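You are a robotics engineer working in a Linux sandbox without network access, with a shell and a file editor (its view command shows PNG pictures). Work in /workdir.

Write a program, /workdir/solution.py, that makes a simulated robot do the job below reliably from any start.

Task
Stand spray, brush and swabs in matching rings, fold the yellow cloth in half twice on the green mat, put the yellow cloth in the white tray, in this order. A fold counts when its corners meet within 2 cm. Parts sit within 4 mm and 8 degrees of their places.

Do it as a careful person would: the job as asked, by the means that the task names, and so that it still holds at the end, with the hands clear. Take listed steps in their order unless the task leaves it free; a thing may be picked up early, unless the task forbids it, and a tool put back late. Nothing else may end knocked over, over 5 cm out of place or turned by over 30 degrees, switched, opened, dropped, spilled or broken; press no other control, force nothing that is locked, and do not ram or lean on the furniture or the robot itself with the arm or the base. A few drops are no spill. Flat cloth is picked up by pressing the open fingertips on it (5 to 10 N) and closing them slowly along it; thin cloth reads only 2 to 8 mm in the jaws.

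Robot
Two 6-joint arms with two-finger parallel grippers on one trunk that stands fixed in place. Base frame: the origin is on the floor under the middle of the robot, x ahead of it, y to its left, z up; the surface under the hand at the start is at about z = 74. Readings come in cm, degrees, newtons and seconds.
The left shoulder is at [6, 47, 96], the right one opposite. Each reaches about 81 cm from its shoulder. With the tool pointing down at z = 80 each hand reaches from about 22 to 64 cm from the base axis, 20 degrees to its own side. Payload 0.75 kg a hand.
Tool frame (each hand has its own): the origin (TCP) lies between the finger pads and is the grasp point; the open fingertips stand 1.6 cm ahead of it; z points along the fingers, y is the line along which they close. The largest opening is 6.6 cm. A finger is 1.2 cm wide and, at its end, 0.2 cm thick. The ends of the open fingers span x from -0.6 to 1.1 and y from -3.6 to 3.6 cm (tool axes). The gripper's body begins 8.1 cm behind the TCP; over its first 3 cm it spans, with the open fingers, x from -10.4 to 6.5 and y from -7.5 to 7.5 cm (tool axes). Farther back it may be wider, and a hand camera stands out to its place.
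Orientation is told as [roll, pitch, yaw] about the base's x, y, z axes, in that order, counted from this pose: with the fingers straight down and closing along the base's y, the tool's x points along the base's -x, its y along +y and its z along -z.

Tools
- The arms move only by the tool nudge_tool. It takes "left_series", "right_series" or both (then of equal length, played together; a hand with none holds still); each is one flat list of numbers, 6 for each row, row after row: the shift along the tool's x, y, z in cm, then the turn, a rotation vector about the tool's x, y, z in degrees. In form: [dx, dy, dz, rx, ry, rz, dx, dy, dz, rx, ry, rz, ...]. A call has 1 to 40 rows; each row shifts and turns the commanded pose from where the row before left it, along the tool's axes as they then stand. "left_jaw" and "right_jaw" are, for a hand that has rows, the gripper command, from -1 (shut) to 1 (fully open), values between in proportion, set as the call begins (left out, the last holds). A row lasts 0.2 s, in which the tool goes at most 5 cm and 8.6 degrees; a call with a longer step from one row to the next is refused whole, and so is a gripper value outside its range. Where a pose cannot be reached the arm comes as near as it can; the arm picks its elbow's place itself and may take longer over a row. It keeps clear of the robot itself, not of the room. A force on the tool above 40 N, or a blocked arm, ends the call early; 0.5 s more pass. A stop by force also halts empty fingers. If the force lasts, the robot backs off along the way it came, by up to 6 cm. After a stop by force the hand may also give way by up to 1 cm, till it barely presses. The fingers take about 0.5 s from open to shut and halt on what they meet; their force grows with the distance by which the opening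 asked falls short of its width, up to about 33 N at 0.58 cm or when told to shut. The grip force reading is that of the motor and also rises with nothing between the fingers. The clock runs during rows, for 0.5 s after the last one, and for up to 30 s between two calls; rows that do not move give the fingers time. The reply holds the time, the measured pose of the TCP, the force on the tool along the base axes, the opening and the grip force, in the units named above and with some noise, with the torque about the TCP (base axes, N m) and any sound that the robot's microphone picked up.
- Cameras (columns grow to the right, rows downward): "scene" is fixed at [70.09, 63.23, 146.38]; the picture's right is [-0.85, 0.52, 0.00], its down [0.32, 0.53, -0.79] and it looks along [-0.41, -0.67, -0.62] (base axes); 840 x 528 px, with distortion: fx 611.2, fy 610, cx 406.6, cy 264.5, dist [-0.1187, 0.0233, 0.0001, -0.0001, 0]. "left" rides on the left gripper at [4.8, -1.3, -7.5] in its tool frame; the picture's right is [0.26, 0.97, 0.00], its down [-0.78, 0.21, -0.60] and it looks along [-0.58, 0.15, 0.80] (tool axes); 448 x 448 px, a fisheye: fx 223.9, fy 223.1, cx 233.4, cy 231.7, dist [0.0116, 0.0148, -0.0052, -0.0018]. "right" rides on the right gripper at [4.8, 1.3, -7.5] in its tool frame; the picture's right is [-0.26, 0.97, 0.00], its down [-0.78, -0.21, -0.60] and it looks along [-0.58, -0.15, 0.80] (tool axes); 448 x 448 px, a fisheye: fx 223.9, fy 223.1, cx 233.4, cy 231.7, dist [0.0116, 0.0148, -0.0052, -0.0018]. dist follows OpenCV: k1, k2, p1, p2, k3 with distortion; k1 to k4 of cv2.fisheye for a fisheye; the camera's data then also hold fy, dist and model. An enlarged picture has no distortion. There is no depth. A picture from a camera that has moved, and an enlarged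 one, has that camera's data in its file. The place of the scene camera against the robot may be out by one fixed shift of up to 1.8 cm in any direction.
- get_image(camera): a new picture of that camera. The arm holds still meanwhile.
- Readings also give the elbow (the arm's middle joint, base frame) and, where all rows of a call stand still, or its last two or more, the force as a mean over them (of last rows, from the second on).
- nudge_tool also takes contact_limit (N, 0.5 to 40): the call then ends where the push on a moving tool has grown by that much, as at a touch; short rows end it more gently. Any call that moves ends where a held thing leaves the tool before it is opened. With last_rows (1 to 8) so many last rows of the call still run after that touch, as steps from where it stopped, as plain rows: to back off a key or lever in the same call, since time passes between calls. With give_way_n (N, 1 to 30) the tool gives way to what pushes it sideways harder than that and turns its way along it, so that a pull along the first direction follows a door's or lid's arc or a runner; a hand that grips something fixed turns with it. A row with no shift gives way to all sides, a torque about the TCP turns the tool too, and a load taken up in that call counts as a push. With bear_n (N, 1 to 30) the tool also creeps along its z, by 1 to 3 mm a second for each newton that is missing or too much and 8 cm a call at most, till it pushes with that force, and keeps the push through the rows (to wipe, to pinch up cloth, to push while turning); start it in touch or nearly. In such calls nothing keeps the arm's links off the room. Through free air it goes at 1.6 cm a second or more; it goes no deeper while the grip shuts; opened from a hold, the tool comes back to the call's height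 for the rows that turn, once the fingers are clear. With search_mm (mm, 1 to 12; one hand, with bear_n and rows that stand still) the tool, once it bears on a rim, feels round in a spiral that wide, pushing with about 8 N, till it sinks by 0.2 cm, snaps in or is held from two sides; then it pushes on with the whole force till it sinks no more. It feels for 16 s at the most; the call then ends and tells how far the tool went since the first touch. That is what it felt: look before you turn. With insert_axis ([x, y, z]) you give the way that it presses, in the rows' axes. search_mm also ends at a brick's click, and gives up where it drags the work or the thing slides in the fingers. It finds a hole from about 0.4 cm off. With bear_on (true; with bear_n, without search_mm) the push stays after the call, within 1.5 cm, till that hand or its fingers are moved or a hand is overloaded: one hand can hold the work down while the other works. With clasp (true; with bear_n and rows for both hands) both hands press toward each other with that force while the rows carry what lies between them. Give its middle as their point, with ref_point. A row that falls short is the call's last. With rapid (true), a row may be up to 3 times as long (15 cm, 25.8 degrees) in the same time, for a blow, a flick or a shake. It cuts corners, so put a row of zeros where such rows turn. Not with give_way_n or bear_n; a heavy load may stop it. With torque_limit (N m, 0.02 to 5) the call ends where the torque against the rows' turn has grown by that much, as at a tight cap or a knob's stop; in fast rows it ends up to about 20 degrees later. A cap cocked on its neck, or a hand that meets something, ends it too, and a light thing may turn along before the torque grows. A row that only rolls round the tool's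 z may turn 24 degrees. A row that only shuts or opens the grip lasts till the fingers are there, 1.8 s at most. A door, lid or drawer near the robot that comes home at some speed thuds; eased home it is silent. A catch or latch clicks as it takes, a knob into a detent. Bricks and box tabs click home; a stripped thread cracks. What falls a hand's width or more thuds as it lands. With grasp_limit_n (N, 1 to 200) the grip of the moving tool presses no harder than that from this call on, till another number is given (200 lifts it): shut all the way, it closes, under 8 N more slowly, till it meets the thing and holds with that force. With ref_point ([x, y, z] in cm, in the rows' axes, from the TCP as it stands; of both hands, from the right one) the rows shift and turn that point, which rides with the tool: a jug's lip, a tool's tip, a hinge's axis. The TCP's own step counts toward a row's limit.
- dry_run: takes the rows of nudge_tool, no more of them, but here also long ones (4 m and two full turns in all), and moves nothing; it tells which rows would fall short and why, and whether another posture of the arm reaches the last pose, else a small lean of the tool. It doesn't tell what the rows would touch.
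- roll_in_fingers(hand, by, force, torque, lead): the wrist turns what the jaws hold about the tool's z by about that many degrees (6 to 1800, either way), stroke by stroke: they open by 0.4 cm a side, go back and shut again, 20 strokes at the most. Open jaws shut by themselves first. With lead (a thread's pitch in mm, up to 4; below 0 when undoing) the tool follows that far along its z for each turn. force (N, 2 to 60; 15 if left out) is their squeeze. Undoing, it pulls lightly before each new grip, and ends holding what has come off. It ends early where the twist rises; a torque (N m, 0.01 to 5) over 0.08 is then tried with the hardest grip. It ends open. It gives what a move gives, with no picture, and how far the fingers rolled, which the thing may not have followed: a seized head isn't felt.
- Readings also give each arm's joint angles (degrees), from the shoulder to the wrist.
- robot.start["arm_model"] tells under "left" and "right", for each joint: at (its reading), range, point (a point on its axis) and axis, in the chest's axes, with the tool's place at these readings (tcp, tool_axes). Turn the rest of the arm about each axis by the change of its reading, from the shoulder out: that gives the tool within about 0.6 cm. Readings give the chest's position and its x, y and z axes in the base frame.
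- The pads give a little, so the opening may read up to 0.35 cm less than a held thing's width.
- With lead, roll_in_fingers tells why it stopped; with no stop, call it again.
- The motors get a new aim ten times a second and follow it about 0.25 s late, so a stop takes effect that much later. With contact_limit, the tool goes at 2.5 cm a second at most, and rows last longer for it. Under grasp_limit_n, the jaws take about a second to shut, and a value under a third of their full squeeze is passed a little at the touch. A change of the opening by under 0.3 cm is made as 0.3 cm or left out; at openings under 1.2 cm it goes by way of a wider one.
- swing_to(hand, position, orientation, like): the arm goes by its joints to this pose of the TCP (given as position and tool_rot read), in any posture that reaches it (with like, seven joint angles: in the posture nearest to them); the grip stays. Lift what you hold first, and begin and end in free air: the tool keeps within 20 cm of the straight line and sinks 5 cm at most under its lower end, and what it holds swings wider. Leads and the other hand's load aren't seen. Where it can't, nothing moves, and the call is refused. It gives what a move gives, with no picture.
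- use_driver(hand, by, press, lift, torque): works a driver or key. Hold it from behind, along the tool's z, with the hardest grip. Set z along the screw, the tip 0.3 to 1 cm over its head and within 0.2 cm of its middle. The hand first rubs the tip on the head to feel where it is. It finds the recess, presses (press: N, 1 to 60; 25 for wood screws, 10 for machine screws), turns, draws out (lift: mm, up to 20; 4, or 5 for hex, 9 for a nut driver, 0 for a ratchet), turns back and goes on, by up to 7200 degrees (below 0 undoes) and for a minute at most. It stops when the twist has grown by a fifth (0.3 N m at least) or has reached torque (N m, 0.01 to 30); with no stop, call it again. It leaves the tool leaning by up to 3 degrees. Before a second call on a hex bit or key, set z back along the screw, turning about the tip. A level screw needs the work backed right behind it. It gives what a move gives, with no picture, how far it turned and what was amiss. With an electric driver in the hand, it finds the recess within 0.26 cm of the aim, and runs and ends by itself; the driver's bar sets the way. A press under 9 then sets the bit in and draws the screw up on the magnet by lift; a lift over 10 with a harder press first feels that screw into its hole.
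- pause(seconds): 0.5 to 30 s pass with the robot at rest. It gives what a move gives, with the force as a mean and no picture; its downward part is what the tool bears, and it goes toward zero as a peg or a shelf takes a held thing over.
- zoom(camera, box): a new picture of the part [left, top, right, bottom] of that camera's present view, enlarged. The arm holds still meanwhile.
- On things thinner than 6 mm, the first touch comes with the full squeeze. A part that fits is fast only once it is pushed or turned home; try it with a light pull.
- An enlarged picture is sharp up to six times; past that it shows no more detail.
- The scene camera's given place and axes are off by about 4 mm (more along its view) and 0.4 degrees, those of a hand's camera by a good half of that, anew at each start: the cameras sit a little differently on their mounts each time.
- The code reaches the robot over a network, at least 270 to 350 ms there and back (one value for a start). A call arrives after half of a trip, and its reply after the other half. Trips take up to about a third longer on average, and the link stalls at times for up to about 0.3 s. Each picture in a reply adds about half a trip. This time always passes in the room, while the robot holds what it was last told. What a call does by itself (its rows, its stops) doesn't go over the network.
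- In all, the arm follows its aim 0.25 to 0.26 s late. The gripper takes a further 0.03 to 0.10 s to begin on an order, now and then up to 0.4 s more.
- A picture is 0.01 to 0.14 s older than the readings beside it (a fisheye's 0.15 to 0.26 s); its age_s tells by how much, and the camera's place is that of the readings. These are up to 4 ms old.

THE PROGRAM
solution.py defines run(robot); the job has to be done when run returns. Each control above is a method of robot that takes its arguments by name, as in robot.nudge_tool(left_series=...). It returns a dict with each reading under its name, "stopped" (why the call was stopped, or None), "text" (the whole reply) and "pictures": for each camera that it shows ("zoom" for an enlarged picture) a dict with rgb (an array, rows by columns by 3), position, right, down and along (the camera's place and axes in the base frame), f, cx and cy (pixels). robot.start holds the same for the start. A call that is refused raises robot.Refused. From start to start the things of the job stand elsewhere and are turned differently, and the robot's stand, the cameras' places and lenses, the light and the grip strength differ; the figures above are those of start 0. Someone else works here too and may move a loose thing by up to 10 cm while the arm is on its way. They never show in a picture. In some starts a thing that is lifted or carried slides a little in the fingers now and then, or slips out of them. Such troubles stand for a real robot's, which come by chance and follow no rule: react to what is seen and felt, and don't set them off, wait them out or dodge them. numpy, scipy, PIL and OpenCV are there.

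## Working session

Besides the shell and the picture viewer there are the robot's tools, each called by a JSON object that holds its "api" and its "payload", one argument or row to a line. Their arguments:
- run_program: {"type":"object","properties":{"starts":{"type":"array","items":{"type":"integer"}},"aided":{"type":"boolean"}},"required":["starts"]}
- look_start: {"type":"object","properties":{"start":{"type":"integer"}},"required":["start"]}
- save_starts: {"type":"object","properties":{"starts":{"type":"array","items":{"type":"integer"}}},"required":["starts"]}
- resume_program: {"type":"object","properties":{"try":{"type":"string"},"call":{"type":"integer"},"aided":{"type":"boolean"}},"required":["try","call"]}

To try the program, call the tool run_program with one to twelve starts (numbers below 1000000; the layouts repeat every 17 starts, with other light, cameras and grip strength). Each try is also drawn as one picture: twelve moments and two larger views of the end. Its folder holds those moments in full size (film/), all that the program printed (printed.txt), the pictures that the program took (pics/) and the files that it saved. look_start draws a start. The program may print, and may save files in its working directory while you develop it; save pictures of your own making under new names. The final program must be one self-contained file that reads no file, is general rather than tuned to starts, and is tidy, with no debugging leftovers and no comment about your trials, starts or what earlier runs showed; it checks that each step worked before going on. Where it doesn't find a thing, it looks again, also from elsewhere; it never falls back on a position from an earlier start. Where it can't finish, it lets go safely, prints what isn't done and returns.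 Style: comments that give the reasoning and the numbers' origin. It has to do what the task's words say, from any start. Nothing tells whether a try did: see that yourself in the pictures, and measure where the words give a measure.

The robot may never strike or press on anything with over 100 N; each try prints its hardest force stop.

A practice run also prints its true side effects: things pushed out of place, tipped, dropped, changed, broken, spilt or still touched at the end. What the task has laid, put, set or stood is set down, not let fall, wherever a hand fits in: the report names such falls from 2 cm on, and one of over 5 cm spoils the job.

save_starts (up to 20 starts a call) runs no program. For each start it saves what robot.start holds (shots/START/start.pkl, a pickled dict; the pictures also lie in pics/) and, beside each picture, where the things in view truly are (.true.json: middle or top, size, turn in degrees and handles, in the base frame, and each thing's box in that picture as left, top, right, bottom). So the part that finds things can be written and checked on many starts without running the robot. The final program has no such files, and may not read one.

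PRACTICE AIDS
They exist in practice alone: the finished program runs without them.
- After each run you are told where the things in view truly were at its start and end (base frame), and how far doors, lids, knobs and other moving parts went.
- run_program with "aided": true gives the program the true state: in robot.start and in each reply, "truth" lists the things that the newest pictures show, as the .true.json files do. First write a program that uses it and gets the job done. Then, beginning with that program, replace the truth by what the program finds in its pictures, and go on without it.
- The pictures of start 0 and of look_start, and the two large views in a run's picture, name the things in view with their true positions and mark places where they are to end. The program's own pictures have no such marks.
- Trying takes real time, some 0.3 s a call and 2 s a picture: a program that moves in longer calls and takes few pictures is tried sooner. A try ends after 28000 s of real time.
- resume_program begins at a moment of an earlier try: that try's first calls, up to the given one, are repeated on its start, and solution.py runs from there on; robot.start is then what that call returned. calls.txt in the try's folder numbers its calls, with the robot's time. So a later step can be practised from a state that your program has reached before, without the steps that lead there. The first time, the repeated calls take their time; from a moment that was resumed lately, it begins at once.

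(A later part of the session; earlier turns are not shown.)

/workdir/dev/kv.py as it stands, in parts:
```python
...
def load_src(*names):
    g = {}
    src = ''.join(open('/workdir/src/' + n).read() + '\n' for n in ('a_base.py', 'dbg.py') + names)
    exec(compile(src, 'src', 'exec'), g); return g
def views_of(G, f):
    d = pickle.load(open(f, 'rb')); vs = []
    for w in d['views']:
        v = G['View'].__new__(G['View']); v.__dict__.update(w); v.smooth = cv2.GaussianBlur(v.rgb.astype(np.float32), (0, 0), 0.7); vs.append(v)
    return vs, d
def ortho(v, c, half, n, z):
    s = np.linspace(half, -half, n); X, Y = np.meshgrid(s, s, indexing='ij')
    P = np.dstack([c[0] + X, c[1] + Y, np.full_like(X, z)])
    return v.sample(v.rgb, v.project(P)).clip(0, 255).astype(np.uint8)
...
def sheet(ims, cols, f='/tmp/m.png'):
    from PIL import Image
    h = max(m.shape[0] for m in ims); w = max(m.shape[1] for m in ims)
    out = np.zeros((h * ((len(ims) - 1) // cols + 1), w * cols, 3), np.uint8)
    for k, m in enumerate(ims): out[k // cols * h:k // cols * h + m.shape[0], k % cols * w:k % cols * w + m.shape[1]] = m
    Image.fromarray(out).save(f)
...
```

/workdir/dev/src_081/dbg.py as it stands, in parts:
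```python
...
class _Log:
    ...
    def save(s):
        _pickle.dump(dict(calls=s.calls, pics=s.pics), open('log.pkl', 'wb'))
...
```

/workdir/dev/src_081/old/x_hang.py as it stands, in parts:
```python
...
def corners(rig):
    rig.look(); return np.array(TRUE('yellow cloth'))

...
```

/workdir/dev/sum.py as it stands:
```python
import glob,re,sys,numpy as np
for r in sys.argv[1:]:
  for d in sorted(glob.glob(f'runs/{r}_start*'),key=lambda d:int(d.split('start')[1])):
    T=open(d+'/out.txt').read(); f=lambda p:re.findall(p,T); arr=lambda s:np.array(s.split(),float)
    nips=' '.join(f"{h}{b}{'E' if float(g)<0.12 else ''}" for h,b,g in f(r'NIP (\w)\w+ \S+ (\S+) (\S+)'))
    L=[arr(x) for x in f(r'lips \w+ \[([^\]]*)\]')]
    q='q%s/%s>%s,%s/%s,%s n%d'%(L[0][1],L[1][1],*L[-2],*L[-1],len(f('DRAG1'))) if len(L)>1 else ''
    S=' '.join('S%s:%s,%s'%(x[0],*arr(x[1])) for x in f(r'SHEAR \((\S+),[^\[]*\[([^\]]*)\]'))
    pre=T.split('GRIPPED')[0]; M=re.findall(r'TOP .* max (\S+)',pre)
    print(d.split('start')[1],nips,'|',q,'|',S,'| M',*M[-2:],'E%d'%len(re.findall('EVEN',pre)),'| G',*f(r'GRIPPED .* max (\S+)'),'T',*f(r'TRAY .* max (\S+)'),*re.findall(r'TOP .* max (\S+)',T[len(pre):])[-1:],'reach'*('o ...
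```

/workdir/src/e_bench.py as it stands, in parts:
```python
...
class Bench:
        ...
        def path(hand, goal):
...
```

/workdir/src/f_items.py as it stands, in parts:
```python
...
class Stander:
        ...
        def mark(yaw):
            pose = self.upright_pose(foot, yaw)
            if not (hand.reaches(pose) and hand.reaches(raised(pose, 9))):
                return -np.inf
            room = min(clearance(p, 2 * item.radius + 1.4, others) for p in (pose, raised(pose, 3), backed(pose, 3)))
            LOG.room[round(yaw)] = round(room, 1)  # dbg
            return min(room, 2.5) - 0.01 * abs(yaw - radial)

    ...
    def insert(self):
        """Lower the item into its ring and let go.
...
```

{"api": "run_program", "payload": {
  "starts": [1517,100100,100101,100102,100103,100104,100105,100106,100107,100108,100109,100110],
  "aided": true
}}

```text
start 1517: the program ran to its end; ended at 444 s after 249 calls; force stops 0; side effects: none; picture: runs/083_start1517/film.png
truly, at the start (base frame, cm): screen spray middle [63.7, -40.5, 79.6], turned -136.0 degrees; dust brush middle [59.7, -25.6, 78.2], turned -145.0 degrees; swab tube middle [68.8, -22.5, 78.0], turned -136.0 degrees; yellow cloth middle [47.5, 6.2, 74.3], its own corners [[29.7, 21.9, 74.3], [32.0, -10.4, 74.3], [64.2, -8.8, 74.3], [62.0, 23.4, 74.3]], 100% lying open; green mat top [47.3, 3.0, 74.2], turned 90.0 degrees; white tray top [39.1, -30.0, 74.4], turned 90.0 degrees; white tray middle [41.8, -30.0, 75.7], turned -90.0 degrees; battery cell middle [34.8, -48.0, 75.5], turned -90.0 degrees; battery cell middle [38.8, -48.0, 75.5], turned 90.0 degrees; battery cell middle [42.8, -48.0, 75.5], turned 90.0 degrees; battery cell middle [46.8, -48.0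, 75.5], turned -90.0 degrees; cell rest middle [44.8, -48.0, 74.5], turned -90.0 degrees; battery cell middle [50.8, -48.0, 75.5], turned -90.0 degrees; battery cell middle [54.8, -48.0, 75.5], turned 90.0 degrees; lower battery shell middle [44.8, -69.0, 74.6], turned -90.0 degrees
truly, at the end (base frame, cm): screen spray middle [51.8, -23.7, 80.0], turned -116.0 degrees; dust brush middle [51.9, -30.3, 78.6], turned 175.0 degrees; swab tube middle [51.8, -36.4, 78.4], turned -118.0 degrees; yellow cloth middle [38.1, -30.0, 74.9], its own corners [[46.5, -22.2, 74.5], [45.9, -23.0, 75.0], [45.9, -22.6, 74.8], [45.6, -22.2, 74.6]], 26% lying open; green mat top [47.3, 3.0, 74.2], turned 90.0 degrees; white tray top [39.0, -30.0, 74.4], turned 90.0 degrees; white tray middle [41.7, -30.0, 75.7], turned -90.0 degrees; battery cell middle [34.8, -48.0, 75.5], turned -90.0 degrees; battery cell middle [38.8, -48.0, 75.5], turned 90.0 degrees; battery cell middle [42.8, -48.0, 75.5], turned 90.0 degrees; cell rest middle [44.8, -48.0, 74.5], turned -90.0 degrees; battery cell middle [46.8, -48.0, 75.5], turned -90.0 degrees; port board middle [48.8, 53.8, 75.6], turned -90.0 degrees; battery cell middle [50.8, -48.0, 75.5], turned -90.0 degrees; loudspeaker middle [54.7, 53.8, 75.7], turned -90.0 degrees; battery cell middle [54.8, -48.0, 75.5], turned 90.0 degrees
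The job is done.

start 100100: the program ran to its end; ended at 415 s after 237 calls; force stops 0; side effects: none; picture: runs/083_start100100/film.png
truly, at the start (base frame, cm): screen spray middle [63.7, -40.5, 79.6], turned -136.0 degrees; dust brush middle [59.7, -25.6, 78.2], turned -145.0 degrees; swab tube middle [68.8, -22.5, 78.0], turned -136.0 degrees; yellow cloth middle [47.5, 6.2, 74.3], its own corners [[29.7, 21.9, 74.3], [32.0, -10.4, 74.3], [64.2, -8.8, 74.3], [62.0, 23.4, 74.3]], 100% lying open; green mat top [47.3, 3.0, 74.2], turned 90.0 degrees; white tray top [39.1, -30.0, 74.4], turned 90.0 degrees; minus contact middle [35.6, -88.1, 75.5], turned -90.0 degrees; bridge contact middle [42.2, -88.1, 75.5], turned -90.0 degrees; lower battery shell middle [44.8, -69.0, 74.6], turned -90.0 degrees; contact rest middle [44.8, -90.5, 74.5], turned -90.0 degrees; battery cell middle [34.8, -48.0, 75.5], turned -90.0 degrees; upper battery shell middle [56.3, -69.0, 74.7], turned -90.0 degrees; battery cell middle [38.8, -48.0, 75.5], turned 90.0 degrees; battery cell middle [42.8, -48.0, 75.5], turned 90.0 degrees; cell rest middle [44.8, -48.0, 74.5], turned -90.0 degrees; battery cell middle [46.8, -48.0, 75.5], turned -90.0 degrees
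truly, at the end (base frame, cm): screen spray middle [51.8, -23.6, 80.0], turned -112.0 degrees; dust brush middle [51.8, -30.2, 78.6], turned 170.0 degrees; swab tube middle [51.9, -36.3, 78.4], turned -117.0 degrees; yellow cloth middle [37.4, -30.1, 74.9], its own corners [[44.7, -21.4, 74.5], [44.9, -22.3, 74.9], [44.5, -21.6, 74.8], [43.8, -22.0, 74.7]], 26% lying open; green mat top [47.3, 3.0, 74.2], turned 90.0 degrees; white tray top [39.0, -30.0, 74.4], turned 90.0 degrees; white tray middle [41.7, -30.0, 75.7], turned -90.0 degrees; battery cell middle [34.8, -48.0, 75.5], turned -90.0 degrees; battery cell middle [38.8, -48.0, 75.5], turned 90.0 degrees; battery cell middle [42.8, -48.0, 75.5], turned 90.0 degrees; cell rest middle [44.8, -48.0, 74.5], turned -90.0 degrees; battery cell middle [46.8, -48.0, 75.5], turned -90.0 degrees; port board middle [48.8, 53.8, 75.6], turned -90.0 degrees; battery cell middle [50.8, -48.0, 75.5], turned -90.0 degrees; loudspeaker middle [54.7, 53.8, 75.7], turned -90.0 degrees; battery cell middle [54.8, -48.0, 75.5], turned 90.0 degrees
The job is done.

start 100101: the program ran to its end; ended at 413 s after 227 calls; force stops 0; side effects: none; picture: runs/083_start100101/film.png
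truly, at the start (base frame, cm): screen spray middle [72.9, -24.1, 79.6], turned 88.0 degrees; dust brush middle [60.4, -28.3, 78.2], turned -36.0 degrees; swab tube middle [61.7, -41.7, 78.0], turned 133.0 degrees; yellow cloth middle [48.7, -3.0, 74.3], its own corners [[29.2, 10.5, 74.3], [35.2, -21.3, 74.3], [67.0, -16.0, 74.3], [61.1, 15.8, 74.3]], 100% lying open; green mat top [47.3, -2.0, 74.2], turned 90.0 degrees; white tray top [39.1, -35.0, 74.4], turned 90.0 degrees; white tray middle [41.8, -35.0, 75.7], turned -90.0 degrees; battery cell middle [42.8, -53.0, 75.5], turned 90.0 degrees; battery cell middle [46.8, -53.0, 75.5], turned -90.0 degrees; battery cell middle [38.8, -53.0, 75.5], turned 90.0 degrees; battery cell middle [50.8, -53.0, 75.5], turned -90.0 degrees; cell rest middle [44.8, -53.0, 74.5], turned -90.0 degrees; battery cell middle [34.8, -53.0, 75.5], turned -90.0 degrees; battery cell middle [54.8, -53.0, 75.5], turned 90.0 degrees; lower battery shell middle [44.8, -74.0, 74.6], turned -90.0 degrees; upper battery shell middle [56.3, -74.0, 74.7], turned -90.0 degrees
truly, at the end (base frame, cm): screen spray middle [51.9, -28.5, 80.0], turned 66.0 degrees; dust brush middle [52.0, -35.1, 78.6], turned -73.0 degrees; swab tube middle [51.9, -41.4, 78.4], turned 169.0 degrees; yellow cloth middle [37.9, -34.5, 74.9], its own corners [[45.9, -27.2, 74.5], [45.9, -27.1, 75.0], [45.5, -25.9, 74.8], [45.4, -27.3, 74.7]], 27% lying open; green mat top [47.3, -2.0, 74.2], turned 90.0 degrees; white tray top [39.1, -35.0, 74.4], turned 90.0 degrees; white tray middle [41.8, -35.0, 75.7], turned -90.0 degrees; battery cell middle [34.8, -53.0, 75.5], turned -90.0 degrees; battery cell middle [38.8, -53.0, 75.5], turned 90.0 degrees;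 battery cell middle [42.8, -53.0, 75.5], turned 90.0 degrees; cell rest middle [44.8, -53.0, 74.5], turned -90.0 degrees; battery cell middle [46.8, -53.0, 75.5], turned -90.0 degrees; port board middle [48.8, 48.8, 75.6], turned -90.0 degrees; battery cell middle [50.8, -53.0, 75.5], turned -90.0 degrees; loudspeaker middle [54.7, 48.8, 75.7], turned -90.0 degrees; battery cell middle [54.8, -53.0, 75.5], turned 90.0 degrees
The job is done.

start 100102: the program ran to its end; ended at 411 s after 229 calls; force stops 0; side effects: none; picture: runs/083_start100102/film.png
truly, at the start (base frame, cm): screen spray middle [61.7, -24.2, 79.6], turned 8.0 degrees; dust brush middle [62.6, -29.8, 78.2], turned 40.0 degrees; swab tube middle [70.8, -25.1, 78.0], turned -26.0 degrees; yellow cloth middle [49.1, 4.6, 74.3], its own corners [[30.7, 19.5, 74.3], [34.2, -12.6, 74.3], [66.4, -9.7, 74.3], [62.9, 22.4, 74.3]], 100% lying open; green mat top [47.3, 8.0, 74.2], turned 90.0 degrees; white tray top [39.1, -25.0, 74.4], turned 90.0 degrees; white tray middle [41.8, -25.0, 75.7], turned -90.0 degrees; battery cell middle [38.8, -43.0, 75.5], turned 90.0 degrees; battery cell middle [34.8, -43.0, 75.5], turned -90.0 degrees; battery cell middle [42.8, -43.0, 75.5], turned 90.0 degrees; battery cell middle [46.8, -43.0, 75.5], turned -90.0 degrees; cell rest middle [44.8, -43.0, 74.5], turned -90.0 degrees; battery cell middle [50.8, -43.0, 75.5], turned -90.0 degrees; battery cell middle [54.8, -43.0, 75.5], turned 90.0 degrees; lower battery shell middle [44.8, -64.0, 74.6], turned -90.0 degrees; upper battery shell middle [56.3, -64.0, 74.7], turned -90.0 degrees
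truly, at the end (base frame, cm): screen spray middle [51.9, -18.5, 80.0], turned 60.0 degrees; dust brush middle [52.0, -25.1, 78.6], turned 70.0 degrees; swab tube middle [52.0, -31.4, 78.4], turned -1.0 degrees; yellow cloth middle [38.2, -24.8, 74.9], its own corners [[45.7, -16.7, 74.5], [45.5, -16.9, 75.0], [44.9, -15.8, 74.9], [45.0, -16.8, 74.7]], 26% lying open; green mat top [47.3, 8.0, 74.2], turned 90.0 degrees; white tray top [39.1, -25.0, 74.4], turned 90.0 degrees; white tray middle [41.8, -25.0, 75.7], turned -90.0 degrees; battery cell middle [34.8, -43.0, 75.5], turned -90.0 degrees; battery cell middle [38.8, -43.0, 75.5], turned 90.0 degrees; battery cell middle [42.8, -43.0, 75.5], turned 90.0 degrees; cell rest middle [44.8, -43.0, 74.5], turned -90.0 degrees; battery cell middle [46.8, -43.0, 75.5], turned -90.0 degrees; port board middle [48.8, 58.8, 75.6], turned -90.0 degrees; battery cell middle [50.8, -43.0, 75.5], turned -90.0 degrees; loudspeaker middle [54.7, 58.8, 75.7], turned -90.0 degrees; battery cell middle [54.8, -43.0, 75.5], turned 90.0 degrees
The job is done.

start 100103: the program ran to its end; ended at 420 s after 226 calls; force stops 0; side effects: none; picture: runs/083_start100103/film.png
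truly, at the start (base frame, cm): screen spray middle [67.1, -28.9, 79.6], turned -89.0 degrees; dust brush middle [61.1, -39.8, 78.2], turned 88.0 degrees; swab tube middle [60.5, -25.8, 78.0], turned -92.0 degrees; yellow cloth middle [49.2, 7.8, 74.3], its own corners [[32.6, 24.6, 74.3], [32.7, -7.7, 74.3], [65.0, -8.3, 74.3], [64.9, 24.0, 74.3]], 100% lying open; green mat top [47.3, 8.0, 74.2], turned 90.0 degrees; white tray top [39.1, -25.0, 74.4], turned 90.0 degrees; battery cell middle [38.8, -43.0, 75.5], turned 90.0 degrees; battery cell middle [42.8, -43.0, 75.5], turned 90.0 degrees; battery cell middle [34.8, -43.0, 75.5], turned -90.0 degrees; battery cell middle [46.8, -43.0, 75.5], turned -90.0 degrees; white tray middle [41.8, -25.0, 75.7], turned -90.0 degrees; cell rest middle [44.8, -43.0, 74.5], turned -90.0 degrees; battery cell middle [50.8, -43.0, 75.5], turned -90.0 degrees; battery cell middle [54.8, -43.0, 75.5], turned 90.0 degrees; lower battery shell middle [44.8, -64.0, 74.6], turned -90.0 degrees
truly, at the end (base frame, cm): screen spray middle [52.0, -18.5, 80.0], turned -60.0 degrees; dust brush middle [52.0, -25.3, 78.6], turned 127.0 degrees; swab tube middle [52.1, -31.4, 78.4], turned -124.0 degrees; yellow cloth middle [38.1, -24.6, 74.9], its own corners [[46.5, -17.1, 74.5], [46.3, -17.8, 74.9], [46.0, -16.8, 74.9], [45.7, -17.1, 74.7]], 26% lying open; green mat top [47.3, 8.0, 74.2], turned 90.0 degrees; white tray top [39.2, -25.0, 74.4], turned 90.0 degrees; white tray middle [41.9, -25.0, 75.7], turned -90.0 degrees; battery cell middle [34.8, -43.0, 75.5], turned -90.0 degrees; battery cell middle [38.8, -43.0, 75.5], turned 90.0 degrees; battery cell middle [42.8, -43.0, 75.5], turned 90.0 degrees; cell rest middle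 [44.8, -43.0, 74.5], turned -90.0 degrees; battery cell middle [46.8, -43.0, 75.5], turned -90.0 degrees; port board middle [48.8, 58.8, 75.6], turned -90.0 degrees; battery cell middle [50.8, -43.0, 75.5], turned -90.0 degrees; battery cell middle [54.8, -43.0, 75.5], turned 90.0 degrees; loudspeaker middle [54.7, 58.8, 75.7], turned -90.0 degrees
The job is done.

start 100104: the program ran to its end; ended at 405 s after 229 calls; force stops 0; side effects: none; picture: runs/083_start100104/film.png
truly, at the start (base frame, cm): screen spray middle [59.1, -27.2, 79.6], turned 175.0 degrees; dust brush middle [71.4, -20.6, 78.2], turned 16.0 degrees; swab tube middle [63.7, -17.4, 78.0], turned 33.0 degrees; yellow cloth middle [46.0, 5.9, 74.3], its own corners [[28.0, 21.3, 74.3], [30.7, -10.9, 74.3], [62.9, -8.9, 74.3], [60.3, 23.3, 74.3]], 100% lying open; green mat top [47.3, 8.0, 74.2], turned 90.0 degrees; white tray top [39.1, -25.0, 74.4], turned 90.0 degrees; white tray middle [41.8, -25.0, 75.7], turned -90.0 degrees; battery cell middle [42.8, -43.0, 75.5], turned 90.0 degrees; battery cell middle [38.8, -43.0, 75.5], turned 90.0 degrees; battery cell middle [46.8, -43.0, 75.5], turned -90.0 degrees; battery cell middle [34.8, -43.0, 75.5], turned -90.0 degrees; cell rest middle [44.8, -43.0, 74.5], turned -90.0 degrees; battery cell middle [50.8, -43.0, 75.5], turned -90.0 degrees; battery cell middle [54.8, -43.0, 75.5], turned 90.0 degrees
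truly, at the end (base frame, cm): screen spray middle [52.5, -18.4, 80.0], turned -173.0 degrees; dust brush middle [52.6, -25.0, 78.6], turned 31.0 degrees; swab tube middle [52.5, -31.3, 78.4], turned 42.0 degrees; yellow cloth middle [39.2, -24.9, 74.9], its own corners [[47.8, -17.6, 74.5], [47.4, -18.1, 75.0], [46.9, -17.0, 74.9], [47.0, -17.7, 74.7]], 26% lying open; green mat top [47.3, 8.0, 74.2], turned 90.0 degrees; white tray top [39.6, -24.9, 74.4], turned 91.0 degrees; white tray middle [42.3, -24.9, 75.7], turned -89.0 degrees; battery cell middle [34.8, -43.0, 75.5], turned -90.0 degrees; battery cell middle [38.8, -43.0, 75.5], turned 90.0 degrees; battery cell middle [42.8, -43.0, 75.5], turned 90.0 degrees; cell rest middle [44.8, -43.0, 74.5], turned -90.0 degrees; battery cell middle [46.8, -43.0, 75.5], turned -90.0 degrees; port board middle [48.8, 58.8, 75.6], turned -90.0 degrees; battery cell middle [50.8, -43.0, 75.5], turned -90.0 degrees; battery cell middle [54.8, -43.0, 75.5], turned 90.0 degrees; loudspeaker middle [54.7, 58.8, 75.7], turned -90.0 degrees
The job is done.

start 100105: the program ran to its end; ended at 248 s after 135 calls; force stops 0; side effects: none; picture: runs/083_start100105/film.png
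truly, at the start (base frame, cm): screen spray middle [60.0, -22.8, 79.6], turned 149.0 degrees; dust brush middle [60.8, -35.2, 78.2], turned -93.0 degrees; swab tube middle [68.4, -33.7, 78.0], turned -13.0 degrees; yellow cloth middle [45.0, 10.9, 74.3], its own corners [[26.7, 25.9, 74.3], [30.1, -6.2, 74.3], [62.2, -3.5, 74.3], [58.8, 28.6, 74.3]], 100% lying open; green mat top [47.3, 8.0, 74.2], turned 90.0 degrees; white tray top [39.1, -25.0, 74.4], turned 90.0 degrees; minus contact middle [35.6, -83.1, 75.5], turned -90.0 degrees; bridge contact middle [42.2, -83.1, 75.5], turned -90.0 degrees; contact rest middle [44.8, -85.5, 74.5], turned -90.0 degrees; lower battery shell middle [44.8, -64.0, 74.6], turned -90.0 degrees; white tray middle [41.8, -25.0, 75.7], turned -90.0 degrees; upper battery shell middle [56.3, -64.0, 74.7], turned -90.0 degrees; battery cell middle [34.8, -43.0, 75.5], turned -90.0 degrees; battery cell middle [38.8, -43.0, 75.5], turned 90.0 degrees; battery cell middle [42.8, -43.0, 75.5], turned 90.0 degrees
truly, at the end (base frame, cm): screen spray middle [51.9, -18.7, 80.0], turned 158.0 degrees; dust brush middle [51.9, -25.2, 78.6], turned -59.0 degrees; swab tube middle [51.9, -31.5, 78.4], turned 12.0 degrees; yellow cloth middle [45.0, 10.9, 74.3], its own corners [[26.7, 25.9, 74.3], [30.1, -6.2, 74.3], [62.2, -3.5, 74.3], [58.8, 28.6, 74.3]], 100% lying open; green mat top [47.3, 8.0, 74.2], turned 90.0 degrees; white tray top [39.1, -25.0, 74.4], turned 90.0 degrees; white tray middle [41.8, -25.0, 75.7], turned -90.0 degrees; battery cell middle [34.8, -43.0, 75.5], turned -90.0 degrees; battery cell middle [38.8, -43.0, 75.5], turned 90.0 degrees; battery cell middle [42.8, -43.0, 75.5], turned 90.0 degrees; cell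 rest middle [44.8, -43.0, 74.5], turned -90.0 degrees; battery cell middle [46.8, -43.0, 75.5], turned -90.0 degrees; port board middle [48.8, 58.8, 75.6], turned -90.0 degrees; battery cell middle [50.8, -43.0, 75.5], turned -90.0 degrees; battery cell middle [54.8, -43.0, 75.5], turned 90.0 degrees; loudspeaker middle [54.7, 58.8, 75.7], turned -90.0 degrees
Stopped: the cloth could not be picked up by its middle. Not done: fold the cloth in half; fold it in half again; put it in the tray.

start 100106: the program ran to its end; ended at 442 s after 246 calls; force stops 0; side effects: none; picture: runs/083_start100106/film.png
truly, at the start (base frame, cm): screen spray middle [68.1, -14.7, 79.6], turned 152.0 degrees; dust brush middle [72.3, -28.3, 78.2], turned -13.0 degrees; swab tube middle [62.2, -30.9, 78.0], turned -96.0 degrees; yellow cloth middle [45.4, 7.4, 74.3], its own corners [[27.6, 23.0, 74.3], [29.9, -9.2, 74.3], [62.2, -7.6, 74.3], [59.8, 24.7, 74.3]], 100% lying open; green mat top [47.3, 8.0, 74.2], turned 90.0 degrees; white tray top [39.1, -25.0, 74.4], turned 90.0 degrees; white tray middle [41.8, -25.0, 75.7], turned -90.0 degrees; battery cell middle [38.8, -43.0, 75.5], turned 90.0 degrees; battery cell middle [42.8, -43.0, 75.5], turned 90.0 degrees; battery cell middle [34.8, -43.0, 75.5], turned -90.0 degrees; battery cell middle [46.8, -43.0, 75.5], turned -90.0 degrees; cell rest middle [44.8, -43.0, 74.5], turned -90.0 degrees; battery cell middle [50.8, -43.0, 75.5], turned -90.0 degrees; battery cell middle [54.8, -43.0, 75.5], turned 90.0 degrees
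truly, at the end (base frame, cm): screen spray middle [51.8, -18.6, 80.0], turned 137.0 degrees; dust brush middle [51.9, -25.2, 78.6], turned -5.0 degrees; swab tube middle [51.8, -31.5, 78.4], turned -68.0 degrees; yellow cloth middle [38.4, -25.2, 74.9], its own corners [[46.4, -17.5, 74.5], [45.9, -17.3, 74.9], [45.4, -16.2, 74.9], [45.6, -17.7, 74.7]], 27% lying open; green mat top [47.3, 8.0, 74.2], turned 90.0 degrees; white tray top [39.0, -25.1, 74.4], turned 90.0 degrees; white tray middle [41.7, -25.1, 75.7], turned -90.0 degrees; battery cell middle [34.8, -43.0, 75.5], turned -90.0 degrees; battery cell middle [38.8, -43.0, 75.5], turned 90.0 degrees; battery cell middle [42.8, -43.0, 75.5], turned 90.0 degrees; cell rest middle [44.8, -43.0, 74.5], turned -90.0 degrees; battery cell middle [46.8, -43.0, 75.5], turned -90.0 degrees; port board middle [48.8, 58.8, 75.6], turned -90.0 degrees; battery cell middle [50.8, -43.0, 75.5], turned -90.0 degrees; loudspeaker middle [54.7, 58.8, 75.7], turned -90.0 degrees; battery cell middle [54.8, -43.0, 75.5], turned 90.0 degrees
The job is done.

start 100107: the program ran to its end; ended at 398 s after 225 calls; force stops 0; side effects: none; picture: runs/083_start100107/film.png
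truly, at the start (base frame, cm): screen spray middle [59.4, -21.9, 79.6], turned -11.0 degrees; dust brush middle [61.1, -36.8, 78.2], turned 155.0 degrees; swab tube middle [58.9, -27.8, 78.0], turned -26.0 degrees; yellow cloth middle [45.3, 7.2, 74.3], its own corners [[26.5, 21.6, 74.3], [31.0, -10.4, 74.3], [63.0, -6.6, 74.3], [58.5, 25.4, 74.3]], 100% lying open; green mat top [47.3, 8.0, 74.2], turned 90.0 degrees; white tray top [39.1, -25.0, 74.4], turned 90.0 degrees; battery cell middle [38.8, -43.0, 75.5], turned 90.0 degrees; battery cell middle [42.8, -43.0, 75.5], turned 90.0 degrees; battery cell middle [34.8, -43.0, 75.5], turned -90.0 degrees; battery cell middle [46.8, -43.0, 75.5], turned -90.0 degrees; cell rest middle [44.8, -43.0, 74.5], turned -90.0 degrees; battery cell middle [50.8, -43.0, 75.5], turned -90.0 degrees; white tray middle [41.8, -25.0, 75.7], turned -90.0 degrees; battery cell middle [54.8, -43.0, 75.5], turned 90.0 degrees; lower battery shell middle [44.8, -64.0, 74.6], turned -90.0 degrees; upper battery shell middle [56.3, -64.0, 74.7], turned -90.0 degrees
truly, at the end (base frame, cm): screen spray middle [52.4, -18.7, 80.0], turned 51.0 degrees; dust brush middle [52.4, -25.3, 78.6], turned -172.0 degrees; swab tube middle [52.2, -31.4, 78.4], turned -43.0 degrees; yellow cloth middle [39.1, -24.9, 74.9], its own corners [[47.5, -17.5, 74.5], [47.5, -18.3, 74.9], [47.4, -17.6, 74.8], [46.5, -17.5, 74.7]], 26% lying open; green mat top [47.3, 8.0, 74.2], turned 90.0 degrees; white tray top [39.5, -24.8, 74.4], turned 89.0 degrees; white tray middle [42.2, -24.9, 75.7], turned -91.0 degrees; battery cell middle [34.8, -43.0, 75.5], turned -90.0 degrees; battery cell middle [38.8, -43.0, 75.5], turned 90.0 degrees; battery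 cell middle [42.8, -43.0, 75.5], turned 90.0 degrees; cell rest middle [44.8, -43.0, 74.5], turned -90.0 degrees; battery cell middle [46.8, -43.0, 75.5], turned -90.0 degrees; port board middle [48.8, 58.8, 75.6], turned -90.0 degrees; battery cell middle [50.8, -43.0, 75.5], turned -90.0 degrees; loudspeaker middle [54.7, 58.8, 75.7], turned -90.0 degrees; battery cell middle [54.8, -43.0, 75.5], turned 90.0 degrees
The job is done.

start 100108: the program ran to its end; ended at 395 s after 225 calls; force stops 0; side effects: none; picture: runs/083_start100108/film.png
truly, at the start (base frame, cm): screen spray middle [67.5, -30.7, 79.6], turned 66.0 degrees; dust brush middle [62.2, -31.6, 78.2], turned 88.0 degrees; swab tube middle [62.9, -17.7, 78.0], turned 175.0 degrees; yellow cloth middle [49.0, 7.6, 74.3], its own corners [[30.0, 21.7, 74.3], [34.9, -10.2, 74.3], [66.9, -6.0, 74.3], [62.0, 26.0, 74.3]], 100% lying open; green mat top [47.3, 8.0, 74.2], turned 90.0 degrees; white tray top [39.1, -25.0, 74.4], turned 90.0 degrees; battery cell middle [38.8, -43.0, 75.5], turned 90.0 degrees; battery cell middle [34.8, -43.0, 75.5], turned -90.0 degrees; battery cell middle [42.8, -43.0, 75.5], turned 90.0 degrees; battery cell middle [46.8, -43.0, 75.5], turned -90.0 degrees; white tray middle [41.8, -25.0, 75.7], turned -90.0 degrees; cell rest middle [44.8, -43.0, 74.5], turned -90.0 degrees; battery cell middle [50.8, -43.0, 75.5], turned -90.0 degrees; battery cell middle [54.8, -43.0, 75.5], turned 90.0 degrees; lower battery shell middle [44.8, -64.0, 74.6], turned -90.0 degrees
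truly, at the end (base frame, cm): screen spray middle [51.9, -18.6, 80.0], turned 96.0 degrees; dust brush middle [52.0, -25.3, 78.6], turned 118.0 degrees; swab tube middle [52.1, -31.5, 78.4], turned 178.0 degrees; yellow cloth middle [38.8, -25.1, 74.9], its own corners [[47.0, -17.5, 74.5], [47.1, -18.2, 74.9], [46.5, -17.3, 74.9], [46.0, -17.7, 74.7]], 26% lying open; green mat top [47.3, 8.0, 74.2], turned 90.0 degrees; white tray top [39.1, -25.0, 74.4], turned 90.0 degrees; white tray middle [41.8, -25.0, 75.7], turned -90.0 degrees; battery cell middle [34.8, -43.0, 75.5], turned -90.0 degrees; battery cell middle [38.8, -43.0, 75.5], turned 90.0 degrees; battery cell middle [42.8, -43.0, 75.5], turned 90.0 degrees; cell rest middle [44.8, -43.0, 74.5], turned -90.0 degrees; battery cell middle [46.8, -43.0, 75.5], turned -90.0 degrees; port board middle [48.8, 58.8, 75.6], turned -90.0 degrees; battery cell middle [50.8, -43.0, 75.5], turned -90.0 degrees; loudspeaker middle [54.7, 58.8, 75.7], turned -90.0 degrees; battery cell middle [54.8, -43.0, 75.5], turned 90.0 degrees
The job is done.

start 100109: the program ran to its end; ended at 384 s after 221 calls; force stops 0; side effects: none; picture: runs/083_start100109/film.png
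truly, at the start (base frame, cm): screen spray middle [66.5, -18.6, 79.6], turned 165.0 degrees; dust brush middle [65.7, -30.4, 78.2], turned -76.0 degrees; swab tube middle [60.9, -41.2, 78.0], turned 7.0 degrees; yellow cloth middle [45.7, 5.7, 74.3], its own corners [[27.6, 21.0, 74.3], [30.5, -11.2, 74.3], [62.7, -9.0, 74.3], [59.8, 23.2, 74.3]], 100% lying open; green mat top [47.3, 8.0, 74.2], turned 90.0 degrees; white tray top [39.1, -25.0, 74.4], turned 90.0 degrees; minus contact middle [35.6, -83.1, 75.5], turned -90.0 degrees; bridge contact middle [42.2, -83.1, 75.5], turned -90.0 degrees; contact rest middle [44.8, -85.5, 74.5], turned -90.0 degrees; lower battery shell middle [44.8, -64.0, 74.6], turned -90.0 degrees; white tray middle [41.8, -25.0, 75.7], turned -90.0 degrees; upper battery shell middle [56.3, -64.0, 74.7], turned -90.0 degrees; battery cell middle [34.8, -43.0, 75.5], turned -90.0 degrees; battery cell middle [38.8, -43.0, 75.5], turned 90.0 degrees
truly, at the end (base frame, cm): screen spray middle [52.0, -18.5, 80.0], turned 171.0 degrees; dust brush middle [51.9, -25.2, 78.6], turned -51.0 degrees; swab tube middle [51.9, -31.4, 78.4], turned 44.0 degrees; yellow cloth middle [37.2, 14.9, 74.7], its own corners [[45.5, 22.0, 74.3], [45.0, 22.4, 74.6], [44.1, 24.0, 74.4], [44.8, 21.7, 74.5]], 28% lying open; green mat top [47.3, 8.0, 74.2], turned 90.0 degrees; white tray top [39.1, -24.9, 74.4], turned 90.0 degrees; white tray middle [41.8, -25.0, 75.7], turned -90.0 degrees; battery cell middle [34.8, -43.0, 75.5], turned -90.0 degrees; battery cell middle [38.8, -43.0, 75.5], turned 90.0 degrees; battery cell middle [42.8, -43.0, 75.5], turned 90.0 degrees; cell rest middle [44.8, -43.0, 74.5], turned -90.0 degrees; battery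 cell middle [46.8, -43.0, 75.5], turned -90.0 degrees; port board middle [48.8, 58.8, 75.6], turned -90.0 degrees; battery cell middle [50.8, -43.0, 75.5], turned -90.0 degrees; loudspeaker middle [54.7, 58.8, 75.7], turned -90.0 degrees; battery cell middle [54.8, -43.0, 75.5], turned 90.0 degrees
Stopped: the corners of the second fold don't meet. Not done: fold it in half again; put it in the tray.

start 100110: the program ran to its end; ended at 421 s after 243 calls; force stops 0; side effects: none; picture: runs/083_start100110/film.png
truly, at the start (base frame, cm): screen spray middle [63.2, -22.2, 79.6], turned 116.0 degrees; dust brush middle [67.5, -30.3, 78.2], turned -115.0 degrees; swab tube middle [58.8, -28.6, 78.0], turned 77.0 degrees; yellow cloth middle [46.5, 6.3, 74.3], its own corners [[28.2, 21.4, 74.3], [31.5, -10.8, 74.3], [63.7, -8.2, 74.3], [60.4, 24.0, 74.3]], 100% lying open; green mat top [47.3, 8.0, 74.2], turned 90.0 degrees; white tray top [39.1, -25.0, 74.4], turned 90.0 degrees; white tray middle [41.8, -25.0, 75.7], turned -90.0 degrees; battery cell middle [38.8, -43.0, 75.5], turned 90.0 degrees; battery cell middle [42.8, -43.0, 75.5], turned 90.0 degrees; battery cell middle [34.8, -43.0, 75.5], turned -90.0 degrees; battery cell middle [46.8, -43.0, 75.5], turned -90.0 degrees; cell rest middle [44.8, -43.0, 74.5], turned -90.0 degrees; battery cell middle [50.8, -43.0, 75.5], turned -90.0 degrees; battery cell middle [54.8, -43.0, 75.5], turned 90.0 degrees
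truly, at the end (base frame, cm): screen spray middle [51.9, -18.5, 80.0], turned 124.0 degrees; dust brush middle [51.9, -25.3, 78.6], turned -96.0 degrees; swab tube middle [51.9, -31.4, 78.4], turned 68.0 degrees; yellow cloth middle [38.3, -25.0, 74.9], its own corners [[45.8, -16.4, 74.5], [45.7, -17.4, 74.9], [45.4, -16.5, 74.8], [44.9, -16.7, 74.7]], 27% lying open; green mat top [47.3, 8.0, 74.2], turned 90.0 degrees; white tray top [39.1, -25.0, 74.4], turned 90.0 degrees; white tray middle [41.8, -25.0, 75.7], turned -90.0 degrees; battery cell middle [34.8, -43.0, 75.5], turned -90.0 degrees; battery cell middle [38.8, -43.0, 75.5], turned 90.0 degrees; battery cell middle [42.8, -43.0, 75.5], turned 90.0 degrees; cell rest middle [44.8, -43.0, 74.5], turned -90.0 degrees; battery cell middle [46.8, -43.0, 75.5], turned -90.0 degrees; port board middle [48.8, 58.8, 75.6], turned -90.0 degrees; battery cell middle [50.8, -43.0, 75.5], turned -90.0 degrees; loudspeaker middle [54.7, 58.8, 75.7], turned -90.0 degrees; battery cell middle [54.8, -43.0, 75.5], turned 90.0 degrees
The job is done.
```

```bash
cd /workdir; python3 dev/sum.py 083; grep -A16 "SEE 1" runs/083_start100105/out.txt | head -24 | cut -c1-170; echo; sed -n '/SEE 1/,$p' runs/083_start100109/out.txt | grep -v "locate\|touch\|dragged\|stroke" | cut -c1-170; grep -h "SLID\|RAISED" runs/083_*/out.txt | wc -l;  grep "SLID" runs/083_*/out.txt
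```

```text
1517 l-0.21 r0.22 | q-2.6/-5.3>-0.2,-0.5/-0.1,-0.4 n1 | S1.8:0.0,0.0 | M 0.7 0.7 E1 | G 0.8 T 1.1 1.1  
100100 l-0.05 r0.11 | q-2.4/-2.8>-0.4,-0.4/-0.3,-0.3 n1 | S1.8:-0.1,-0.2 | M 1.1 1.1 E1 | G 1.2 T 1.2 1.2  
100101 l0.05 r0.04 | q-2.6/-2.8>-0.2,-0.3/-0.3,-0.2 n1 | S1.8:-0.1,-0.2 | M 1.2 1.3 E1 | G 1.3 T 1.4 1.4  
100102 l-0.08 r0.04 | q-2.4/-2.6>-0.2,-0.4/-0.0,-0.1 n1 | S1.8:-0.0,-0.2 | M 1.6 1.3 E1 | G 1.4 T 1.3 1.3  
100103 l-0.02 r-0.08 | q-2.5/-2.8>-0.2,-0.2/0.0,-0.2 n1 | S1.8:0.0,-0.3 | M 1.3 1.0 E1 | G 1.0 T 1.0 1.0  
100104 l-0.12 r0.06 | q-2.6/-2.8>-0.4,-0.1/-0.1,-0.3 n1 | S1.8:0.0,-0.1 | M 1.3 1.3 E1 | G 1.3 T 1.2 1.2  
100105  |  |  | M E0 | G T   the cloth could not be picked up by its middle
100106 l-0.03 r-0.13 | q-3.0/-2.8>-0.4,-0.1/-0.1,-0.3 n1 | S1.8:0.0,-0.2 | M 1.9 1.6 E1 | G 1.6 T 1.7 1.7  
100107 l0.01 r-0.03 | q-2.6/-2.7>-0.4,-0.2/-0.3,-0.3 n1 | S1.8:0.0,-0.2 | M 1.2 1.0 E1 | G 1.4 T 1.3 1.3  
100108 l0.02 r0.46 | q-2.6/-2.6>-0.3,-0.2/-0.2,-0.3 n1 | S1.8:-0.0,-0.1 | M 1.2 1.1 E1 | G 1.1 T 1.2 1.2  
100109 l0.18 r0.25 | q-5.2/-3.8>-0.2,-0.4/-0.2,-0.5 n3 | S1.8:-0.0,-0.3 | M 3.3 2.4 E1 | G T   the corners of the second fold don't meet
100110 l-0.21 r-0.36 | q-2.4/-2.6>-0.3,-0.2/-0.3,-0.4 n1 | S1.8:-0.1,-0.3 | M 1.3 1.3 E1 | G 1.2 T 1.1 1.1  
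#96 t=170 SEE 1 [33.12 33.32] [44.09 10.75] 6.3
#96 t=170   stance left 1.3 8.5 0
#96 t=170   stance right 1.3 6.5 0
#98 t=177 locate left [-0.01 -0.61  0.18] [-0.02 -0.14 -0.  ]  312
#99 t=177 locate right [-0.14  0.1  -0.04] [ 0.19  0.85 -0.16]  323
#99 t=177 UNSEEN left [42.37 26.41 74.4 ] [None, array([58.09, 28.4 , 74.4 ])]
#101 t=183 locate left [0.1  0.25 0.06] [ 0.48  0.2  -0.03]  252
#102 t=183 locate right [ 0.14 -0.08  0.02] [-0.14 -0.82  0.2 ]  202
#103 t=183 SEE 1 [33.14 33.4 ] [44.04 10.7 ] 6.3
#103 t=183   stance left 1.3 8.5 0
#103 t=183   stance right 1.3 6.3 0
#105 t=190 locate left [-0.02 -0.28 -0.02] [-0.42 -0.08  0.04]  313
#106 t=190 locate right [-0.13  0.11 -0.02] [ 0.19  0.75 -0.14]  322
#106 t=190 UNSEEN left [42.36 26.44 74.4 ] [None, array([58.14, 28.4 , 74.4 ])]
#108 t=196 locate left [0.03 0.24 0.07] [ 0.48  0.08 -0.05]  248
#109 t=196 locate right [ 0.12 -0.09  0.02] [-0.17 -0.73  0.13]  203
#110 t=196 SEE 1 [33.13 33.37] [43.99 10.7 ] 6.3
#110 t=196   stance left 1.3 8.5 0
#110 t=196   stance right 1.3 6.3 0
#112 t=203 locate left [-0.   -0.26 -0.06] [-0.47 -0.05  0.05]  313
#113 t=203 locate right [-0.14  0.07 -0.01] [ 0.18  0.74 -0.15]  319
#113 t=203 UNSEEN left [42.26 26.42 74.4 ] [None, array([58.14, 28.4 , 74.4 ])]
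#115 t=209 locate left [0.04 0.23 0.05] [ 0.42  0.08 -0.03]  249
#116 t=209 locate right [ 0.14 -0.07  0.01] [-0.22 -0.79  0.16]  203

#94 t=171 SEE 1 [33.12 32.95] [45.06  5.82] 3.7
#94 t=171   stance left 1.3 8.5 0
#94 t=171   stance right 1.9 1.5 0
#97 t=178   stance left 1.3 8.5 0
#97 t=178   stance right 1.6 1.5 0
#102 t=196 NIP left 4.4 0.18 0.22
#102 t=196 NIP right 4.4 0.25 0.3
#105 t=209 LAID [0.22, 0.3]
#114 t=224 SEE 2 [17.82 32.38] [35.96  5.67] -1.3
#118 t=228   lips left [-0.2 -5.2] [-0.2  5.   2.8 -6.3]
#122 t=232   lips right [-0.2 -3.8] [ 0.   3.9  2.4 -5.1]
#122 t=232 DRAG1 l[0.1 5.3] r[0.1 3.5]
#134 t=254 SEE 2 [16.38 32.8 ] [37.01  5.67] -2.2
#138 t=258   lips left [-0.6  0. ] [ 0.5  0.2 -0.3 -0.4]
#142 t=262   lips right [-0.3 -0.6] [-0.1  0.6 -0.9 -1.8]
#142 t=262 DRAG1 l[1.  0.3] r[1.  0.2]
#154 t=281 SEE 2 [16.4 32.4] [37.26  6.17] 0.0
#158 t=285   lips left [ 0.3 -0.4] [-0.   0.1 -0.6 -0.2]
#162 t=290   lips right [0.4 0.4] [ 0.1  0.3 -1.4 -2. ]
#162 t=290 STANDS
#162 t=290 DRAG1 r[-0.  -1.1]
#173 t=309 SEE 2 [16.45 32.7 ] [36.81  5.57] -2.4
#177 t=313   lips left [-0.2 -0.4] [-0.   0.4 -0.8 -1. ]
#181 t=317   lips right [-0.2 -0.5] [-0.1  0.5 -0.5 -1.3]
#187 t=327   rim [-0.4   0.02]
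#195 t=340 PINCHED -26 0.22 d 2.1
#196 t=340 SHEAR (1.8, 2, 32, 4) [-0.  -0.3] [-0.1 -0.2] [-0.2 -0.5]
#200 t=353 TOP a [-0.4 -2.1 -3. ] b [-0.6  2.2  2.7] z [2.8 1.6] max 4.4 c0 [45.5 22.  74.3]
#200 t=353   top [-3.5  2.9  0.1 -0. ]
#203 t=356 TOP a [-0.3 -0.2 -0.9] b [-0.6  0.9  1.5] z [2.8 1.6] max 3.0 c0 [45.5 22.  74.3]
#203 t=356   top [-1.4  1.8  0.1 -0.1]
#206 t=359 TOP a [-0.3  1.   0.1] b [-0.6 -0.6  0.1] z [2.4 1.4] max 2.7 c0 [45.4 22.  74.3]
#206 t=359   top [-0.2  0.1  0.7 -0.1]
#209 t=362 TOP a [-0.3  1.   0.3] b [-0.8 -1.3 -0.7] z [2.8 1.5] max 3.3 c0 [45.5 22.  74.3]
#209 t=362   top [-0.1 -0.6  0.1 -0.1]
#220 t=379 TOP a [-0.3  1.9  0.4] b [-0.7 -1.5 -0.5] z [0.1 0.3] max 2.4 c0 [45.5 22.  74.3]
#220 t=379 EVEN [ 1.6 -1.   2.5]
#220 t=379 Trouble the corners of the second fold don't meet
4
```

```bash
cd /workdir; python3 - <<'E'
import sys; sys.path.insert(0,'dev')
from kv import *
G=load_src('b_rig.py','c_mat.py','d_solids.py','e_bench.py','f_items.py','g_cloth.py')
vs,d=views_of(G,glob.glob('runs/083_start100105/keep_099_hover1_left.pkl')[0]); v=vs[0]
c=np.array([26.7,25.9,74.4]); m=ortho(v,c,6,448,74.4); mark(m,c,6,c,(255,0,0))
vs2,d=views_of(G,glob.glob('runs/083_start100105/keep_096_see.pkl')[0])
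o=G['cloth_outline'](vs2,G['Mat'](np.array([47.3,8,74.2]),0),74.4); s=G['Sheet'](o); print(s.corners)
mark(m,c,6,s.corners[0],(0,0,255))
a=v.rgb.copy(); a[v.blocked>0]//=2
sheet([a,m,G['LOG'].ims[-1]],3)
E
```

```text
[[26.5 24.6 74.4]
 [29.7 -6.4 74.4]
 [61.7 -3.8 74.4]
 [58.3 28.8 74.4]]
```

View /tmp/m.png

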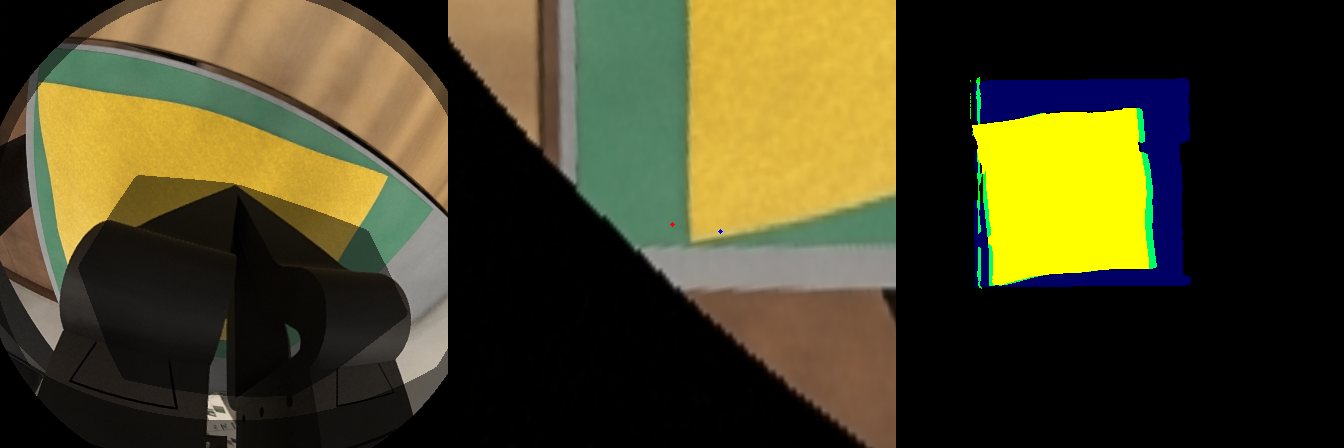

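```bash
cd /workdir; grep -c UNSEEN runs/0[6-8]*/out.txt | grep -v ":0"; grep -h "TOP a" runs/083_start10010[0-4]/out.txt | cut -c1-90 | head -24; python3 - <<'E'
import glob
from PIL import Image
fs=sorted(glob.glob('/workdir/runs/083_start100109/dbg_*_top.png'))+sorted(glob.glob('/workdir/runs/083_start100109/dbg_*_lip.png'))[-3:]
print([f[-15:] for f in fs])
m=Image.new('RGB',(340*4,340*2))
for k,f in enumerate(fs[:8]): m.paste(Image.open(f).resize((340,340)),(340*(k%4),340*(k//4)))
m.save('/tmp/m.png')
E
```

```text
runs/070_start100038/out.txt:1
runs/083_start100105/out.txt:6
#173 t=303 TOP a [-0.4 -1.7 -2.9] b [-0.5  2.2  2.3] z [0.4 0.2] max 3.8 c0 [44.  18.4 74.
#176 t=306 TOP a [-0.3  0.1 -1. ] b [-0.7  0.6  0.8] z [0.4 0.4] max 1.7 c0 [44.  18.4 74.
#179 t=308 TOP a [-0.3  0.7 -0.4] b [-0.7 -0.3  0. ] z [0.4 0.4] max 1.1 c0 [44.  18.4 74.
#190 t=324 TOP a [-0.3  0.7 -0.4] b [-0.8 -0.3  0. ] z [0.3 0.4] max 1.1 c0 [44.  18.4 74.
#224 t=383 TOP a [-0.6 -0.2 -0.9] b [-0.9 -0.2  0.2] z [0.3 0.4] max 1.2 c0 [ 44.7 -21.4  
#162 t=296 TOP a [-0.2 -1.7 -3. ] b [-0.4  2.1  2.1] z [0.1 0.1] max 3.8 c0 [44.4 15.2 74.
#165 t=299 TOP a [-0.2 -0.3 -1.6] b [-0.5  0.9  1. ] z [0.3 0.3] max 2.1 c0 [44.4 15.2 74.
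#168 t=302 TOP a [-0.2  0.8 -0.4] b [-0.6 -0.5 -0.3] z [0.4 0.5] max 1.2 c0 [44.4 15.2 74.
#179 t=320 TOP a [-0.2  0.9 -0.4] b [-0.6 -0.5 -0.2] z [0.3 0.5] max 1.3 c0 [44.4 15.2 74.
#214 t=380 TOP a [-0.1  1.3  0.1] b [-0.5 -0.4  0. ] z [0.3 0.5] max 1.4 c0 [ 45.9 -27.2  
#162 t=292 TOP a [-0.2 -1.4 -2.5] b [-0.4  2.7  2.9] z [1.4 0.7] max 4.1 c0 [44.  22.5 74.
#165 t=295 TOP a [-0.1  0.  -1.3] b [-0.7  1.2  1.6] z [0.8 0.5] max 2.6 c0 [44.  22.5 74.
#168 t=298 TOP a [-0.1  0.7 -0.5] b [-0.7 -0.3  0.1] z [0.7 0.5] max 1.3 c0 [44.  22.5 74.
#171 t=301 TOP a [-0.1  0.9 -0.3] b [-0.8 -0.9 -0.6] z [0.9 0.6] max 1.6 c0 [44.  22.5 74.
#182 t=317 TOP a [-0.1  1.  -0.3] b [-0.8 -0.8 -0.5] z [0.3 0.5] max 1.3 c0 [44.  22.5 74.
#216 t=379 TOP a [-0.1  0.9 -0.2] b [-0.7 -0.8 -0.2] z [0.4 0.5] max 1.3 c0 [ 45.7 -16.7  
#161 t=299 TOP a [-0.2 -1.  -1.8] b [-0.3  2.5  2.5] z [1.1 0.8] max 3.3 c0 [43.9 23.3 74.
#164 t=302 TOP a [-0.1 -0.1 -0.9] b [-0.5  1.2  1.4] z [1.1 0.9] max 2.2 c0 [43.9 23.3 74.
#167 t=305 TOP a [ 0.   0.7 -0.1] b [-0.9 -0.6 -0.3] z [0.9 0.8] max 1.3 c0 [43.9 23.3 74.
#178 t=323 TOP a [ 0.   0.8 -0.1] b [-0.8 -0.6 -0.3] z [0.3 0.4] max 1.0 c0 [43.9 23.3 74.
#213 t=385 TOP a [-0.   0.3 -0.7] b [-0.8 -0.5 -0.2] z [0.4 0.4] max 1.0 c0 [ 46.5 -17.1  
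#161 t=287 TOP a [-0.4 -1.5 -2.7] b [-0.2  2.6  2.9] z [0.1 0.1] max 4.0 c0 [43.8 22.9 74.
#164 t=290 TOP a [-0.2 -0.2 -1.4] b [-0.5  1.3  1.7] z [0.1 0.2] max 2.5 c0 [43.8 22.9 74.
#167 t=293 TOP a [-0.1  0.7 -0.4] b [-0.7 -0.5 -0. ] z [0.4 0.4] max 1.2 c0 [43.8 22.9 74.
['dbg_199_top.png', 'dbg_202_top.png', 'dbg_205_top.png', 'dbg_208_top.png', 'dbg_219_top.png', 'dbg_161_lip.png', 'dbg_176_lip.png', 'dbg_180_lip.png']
```

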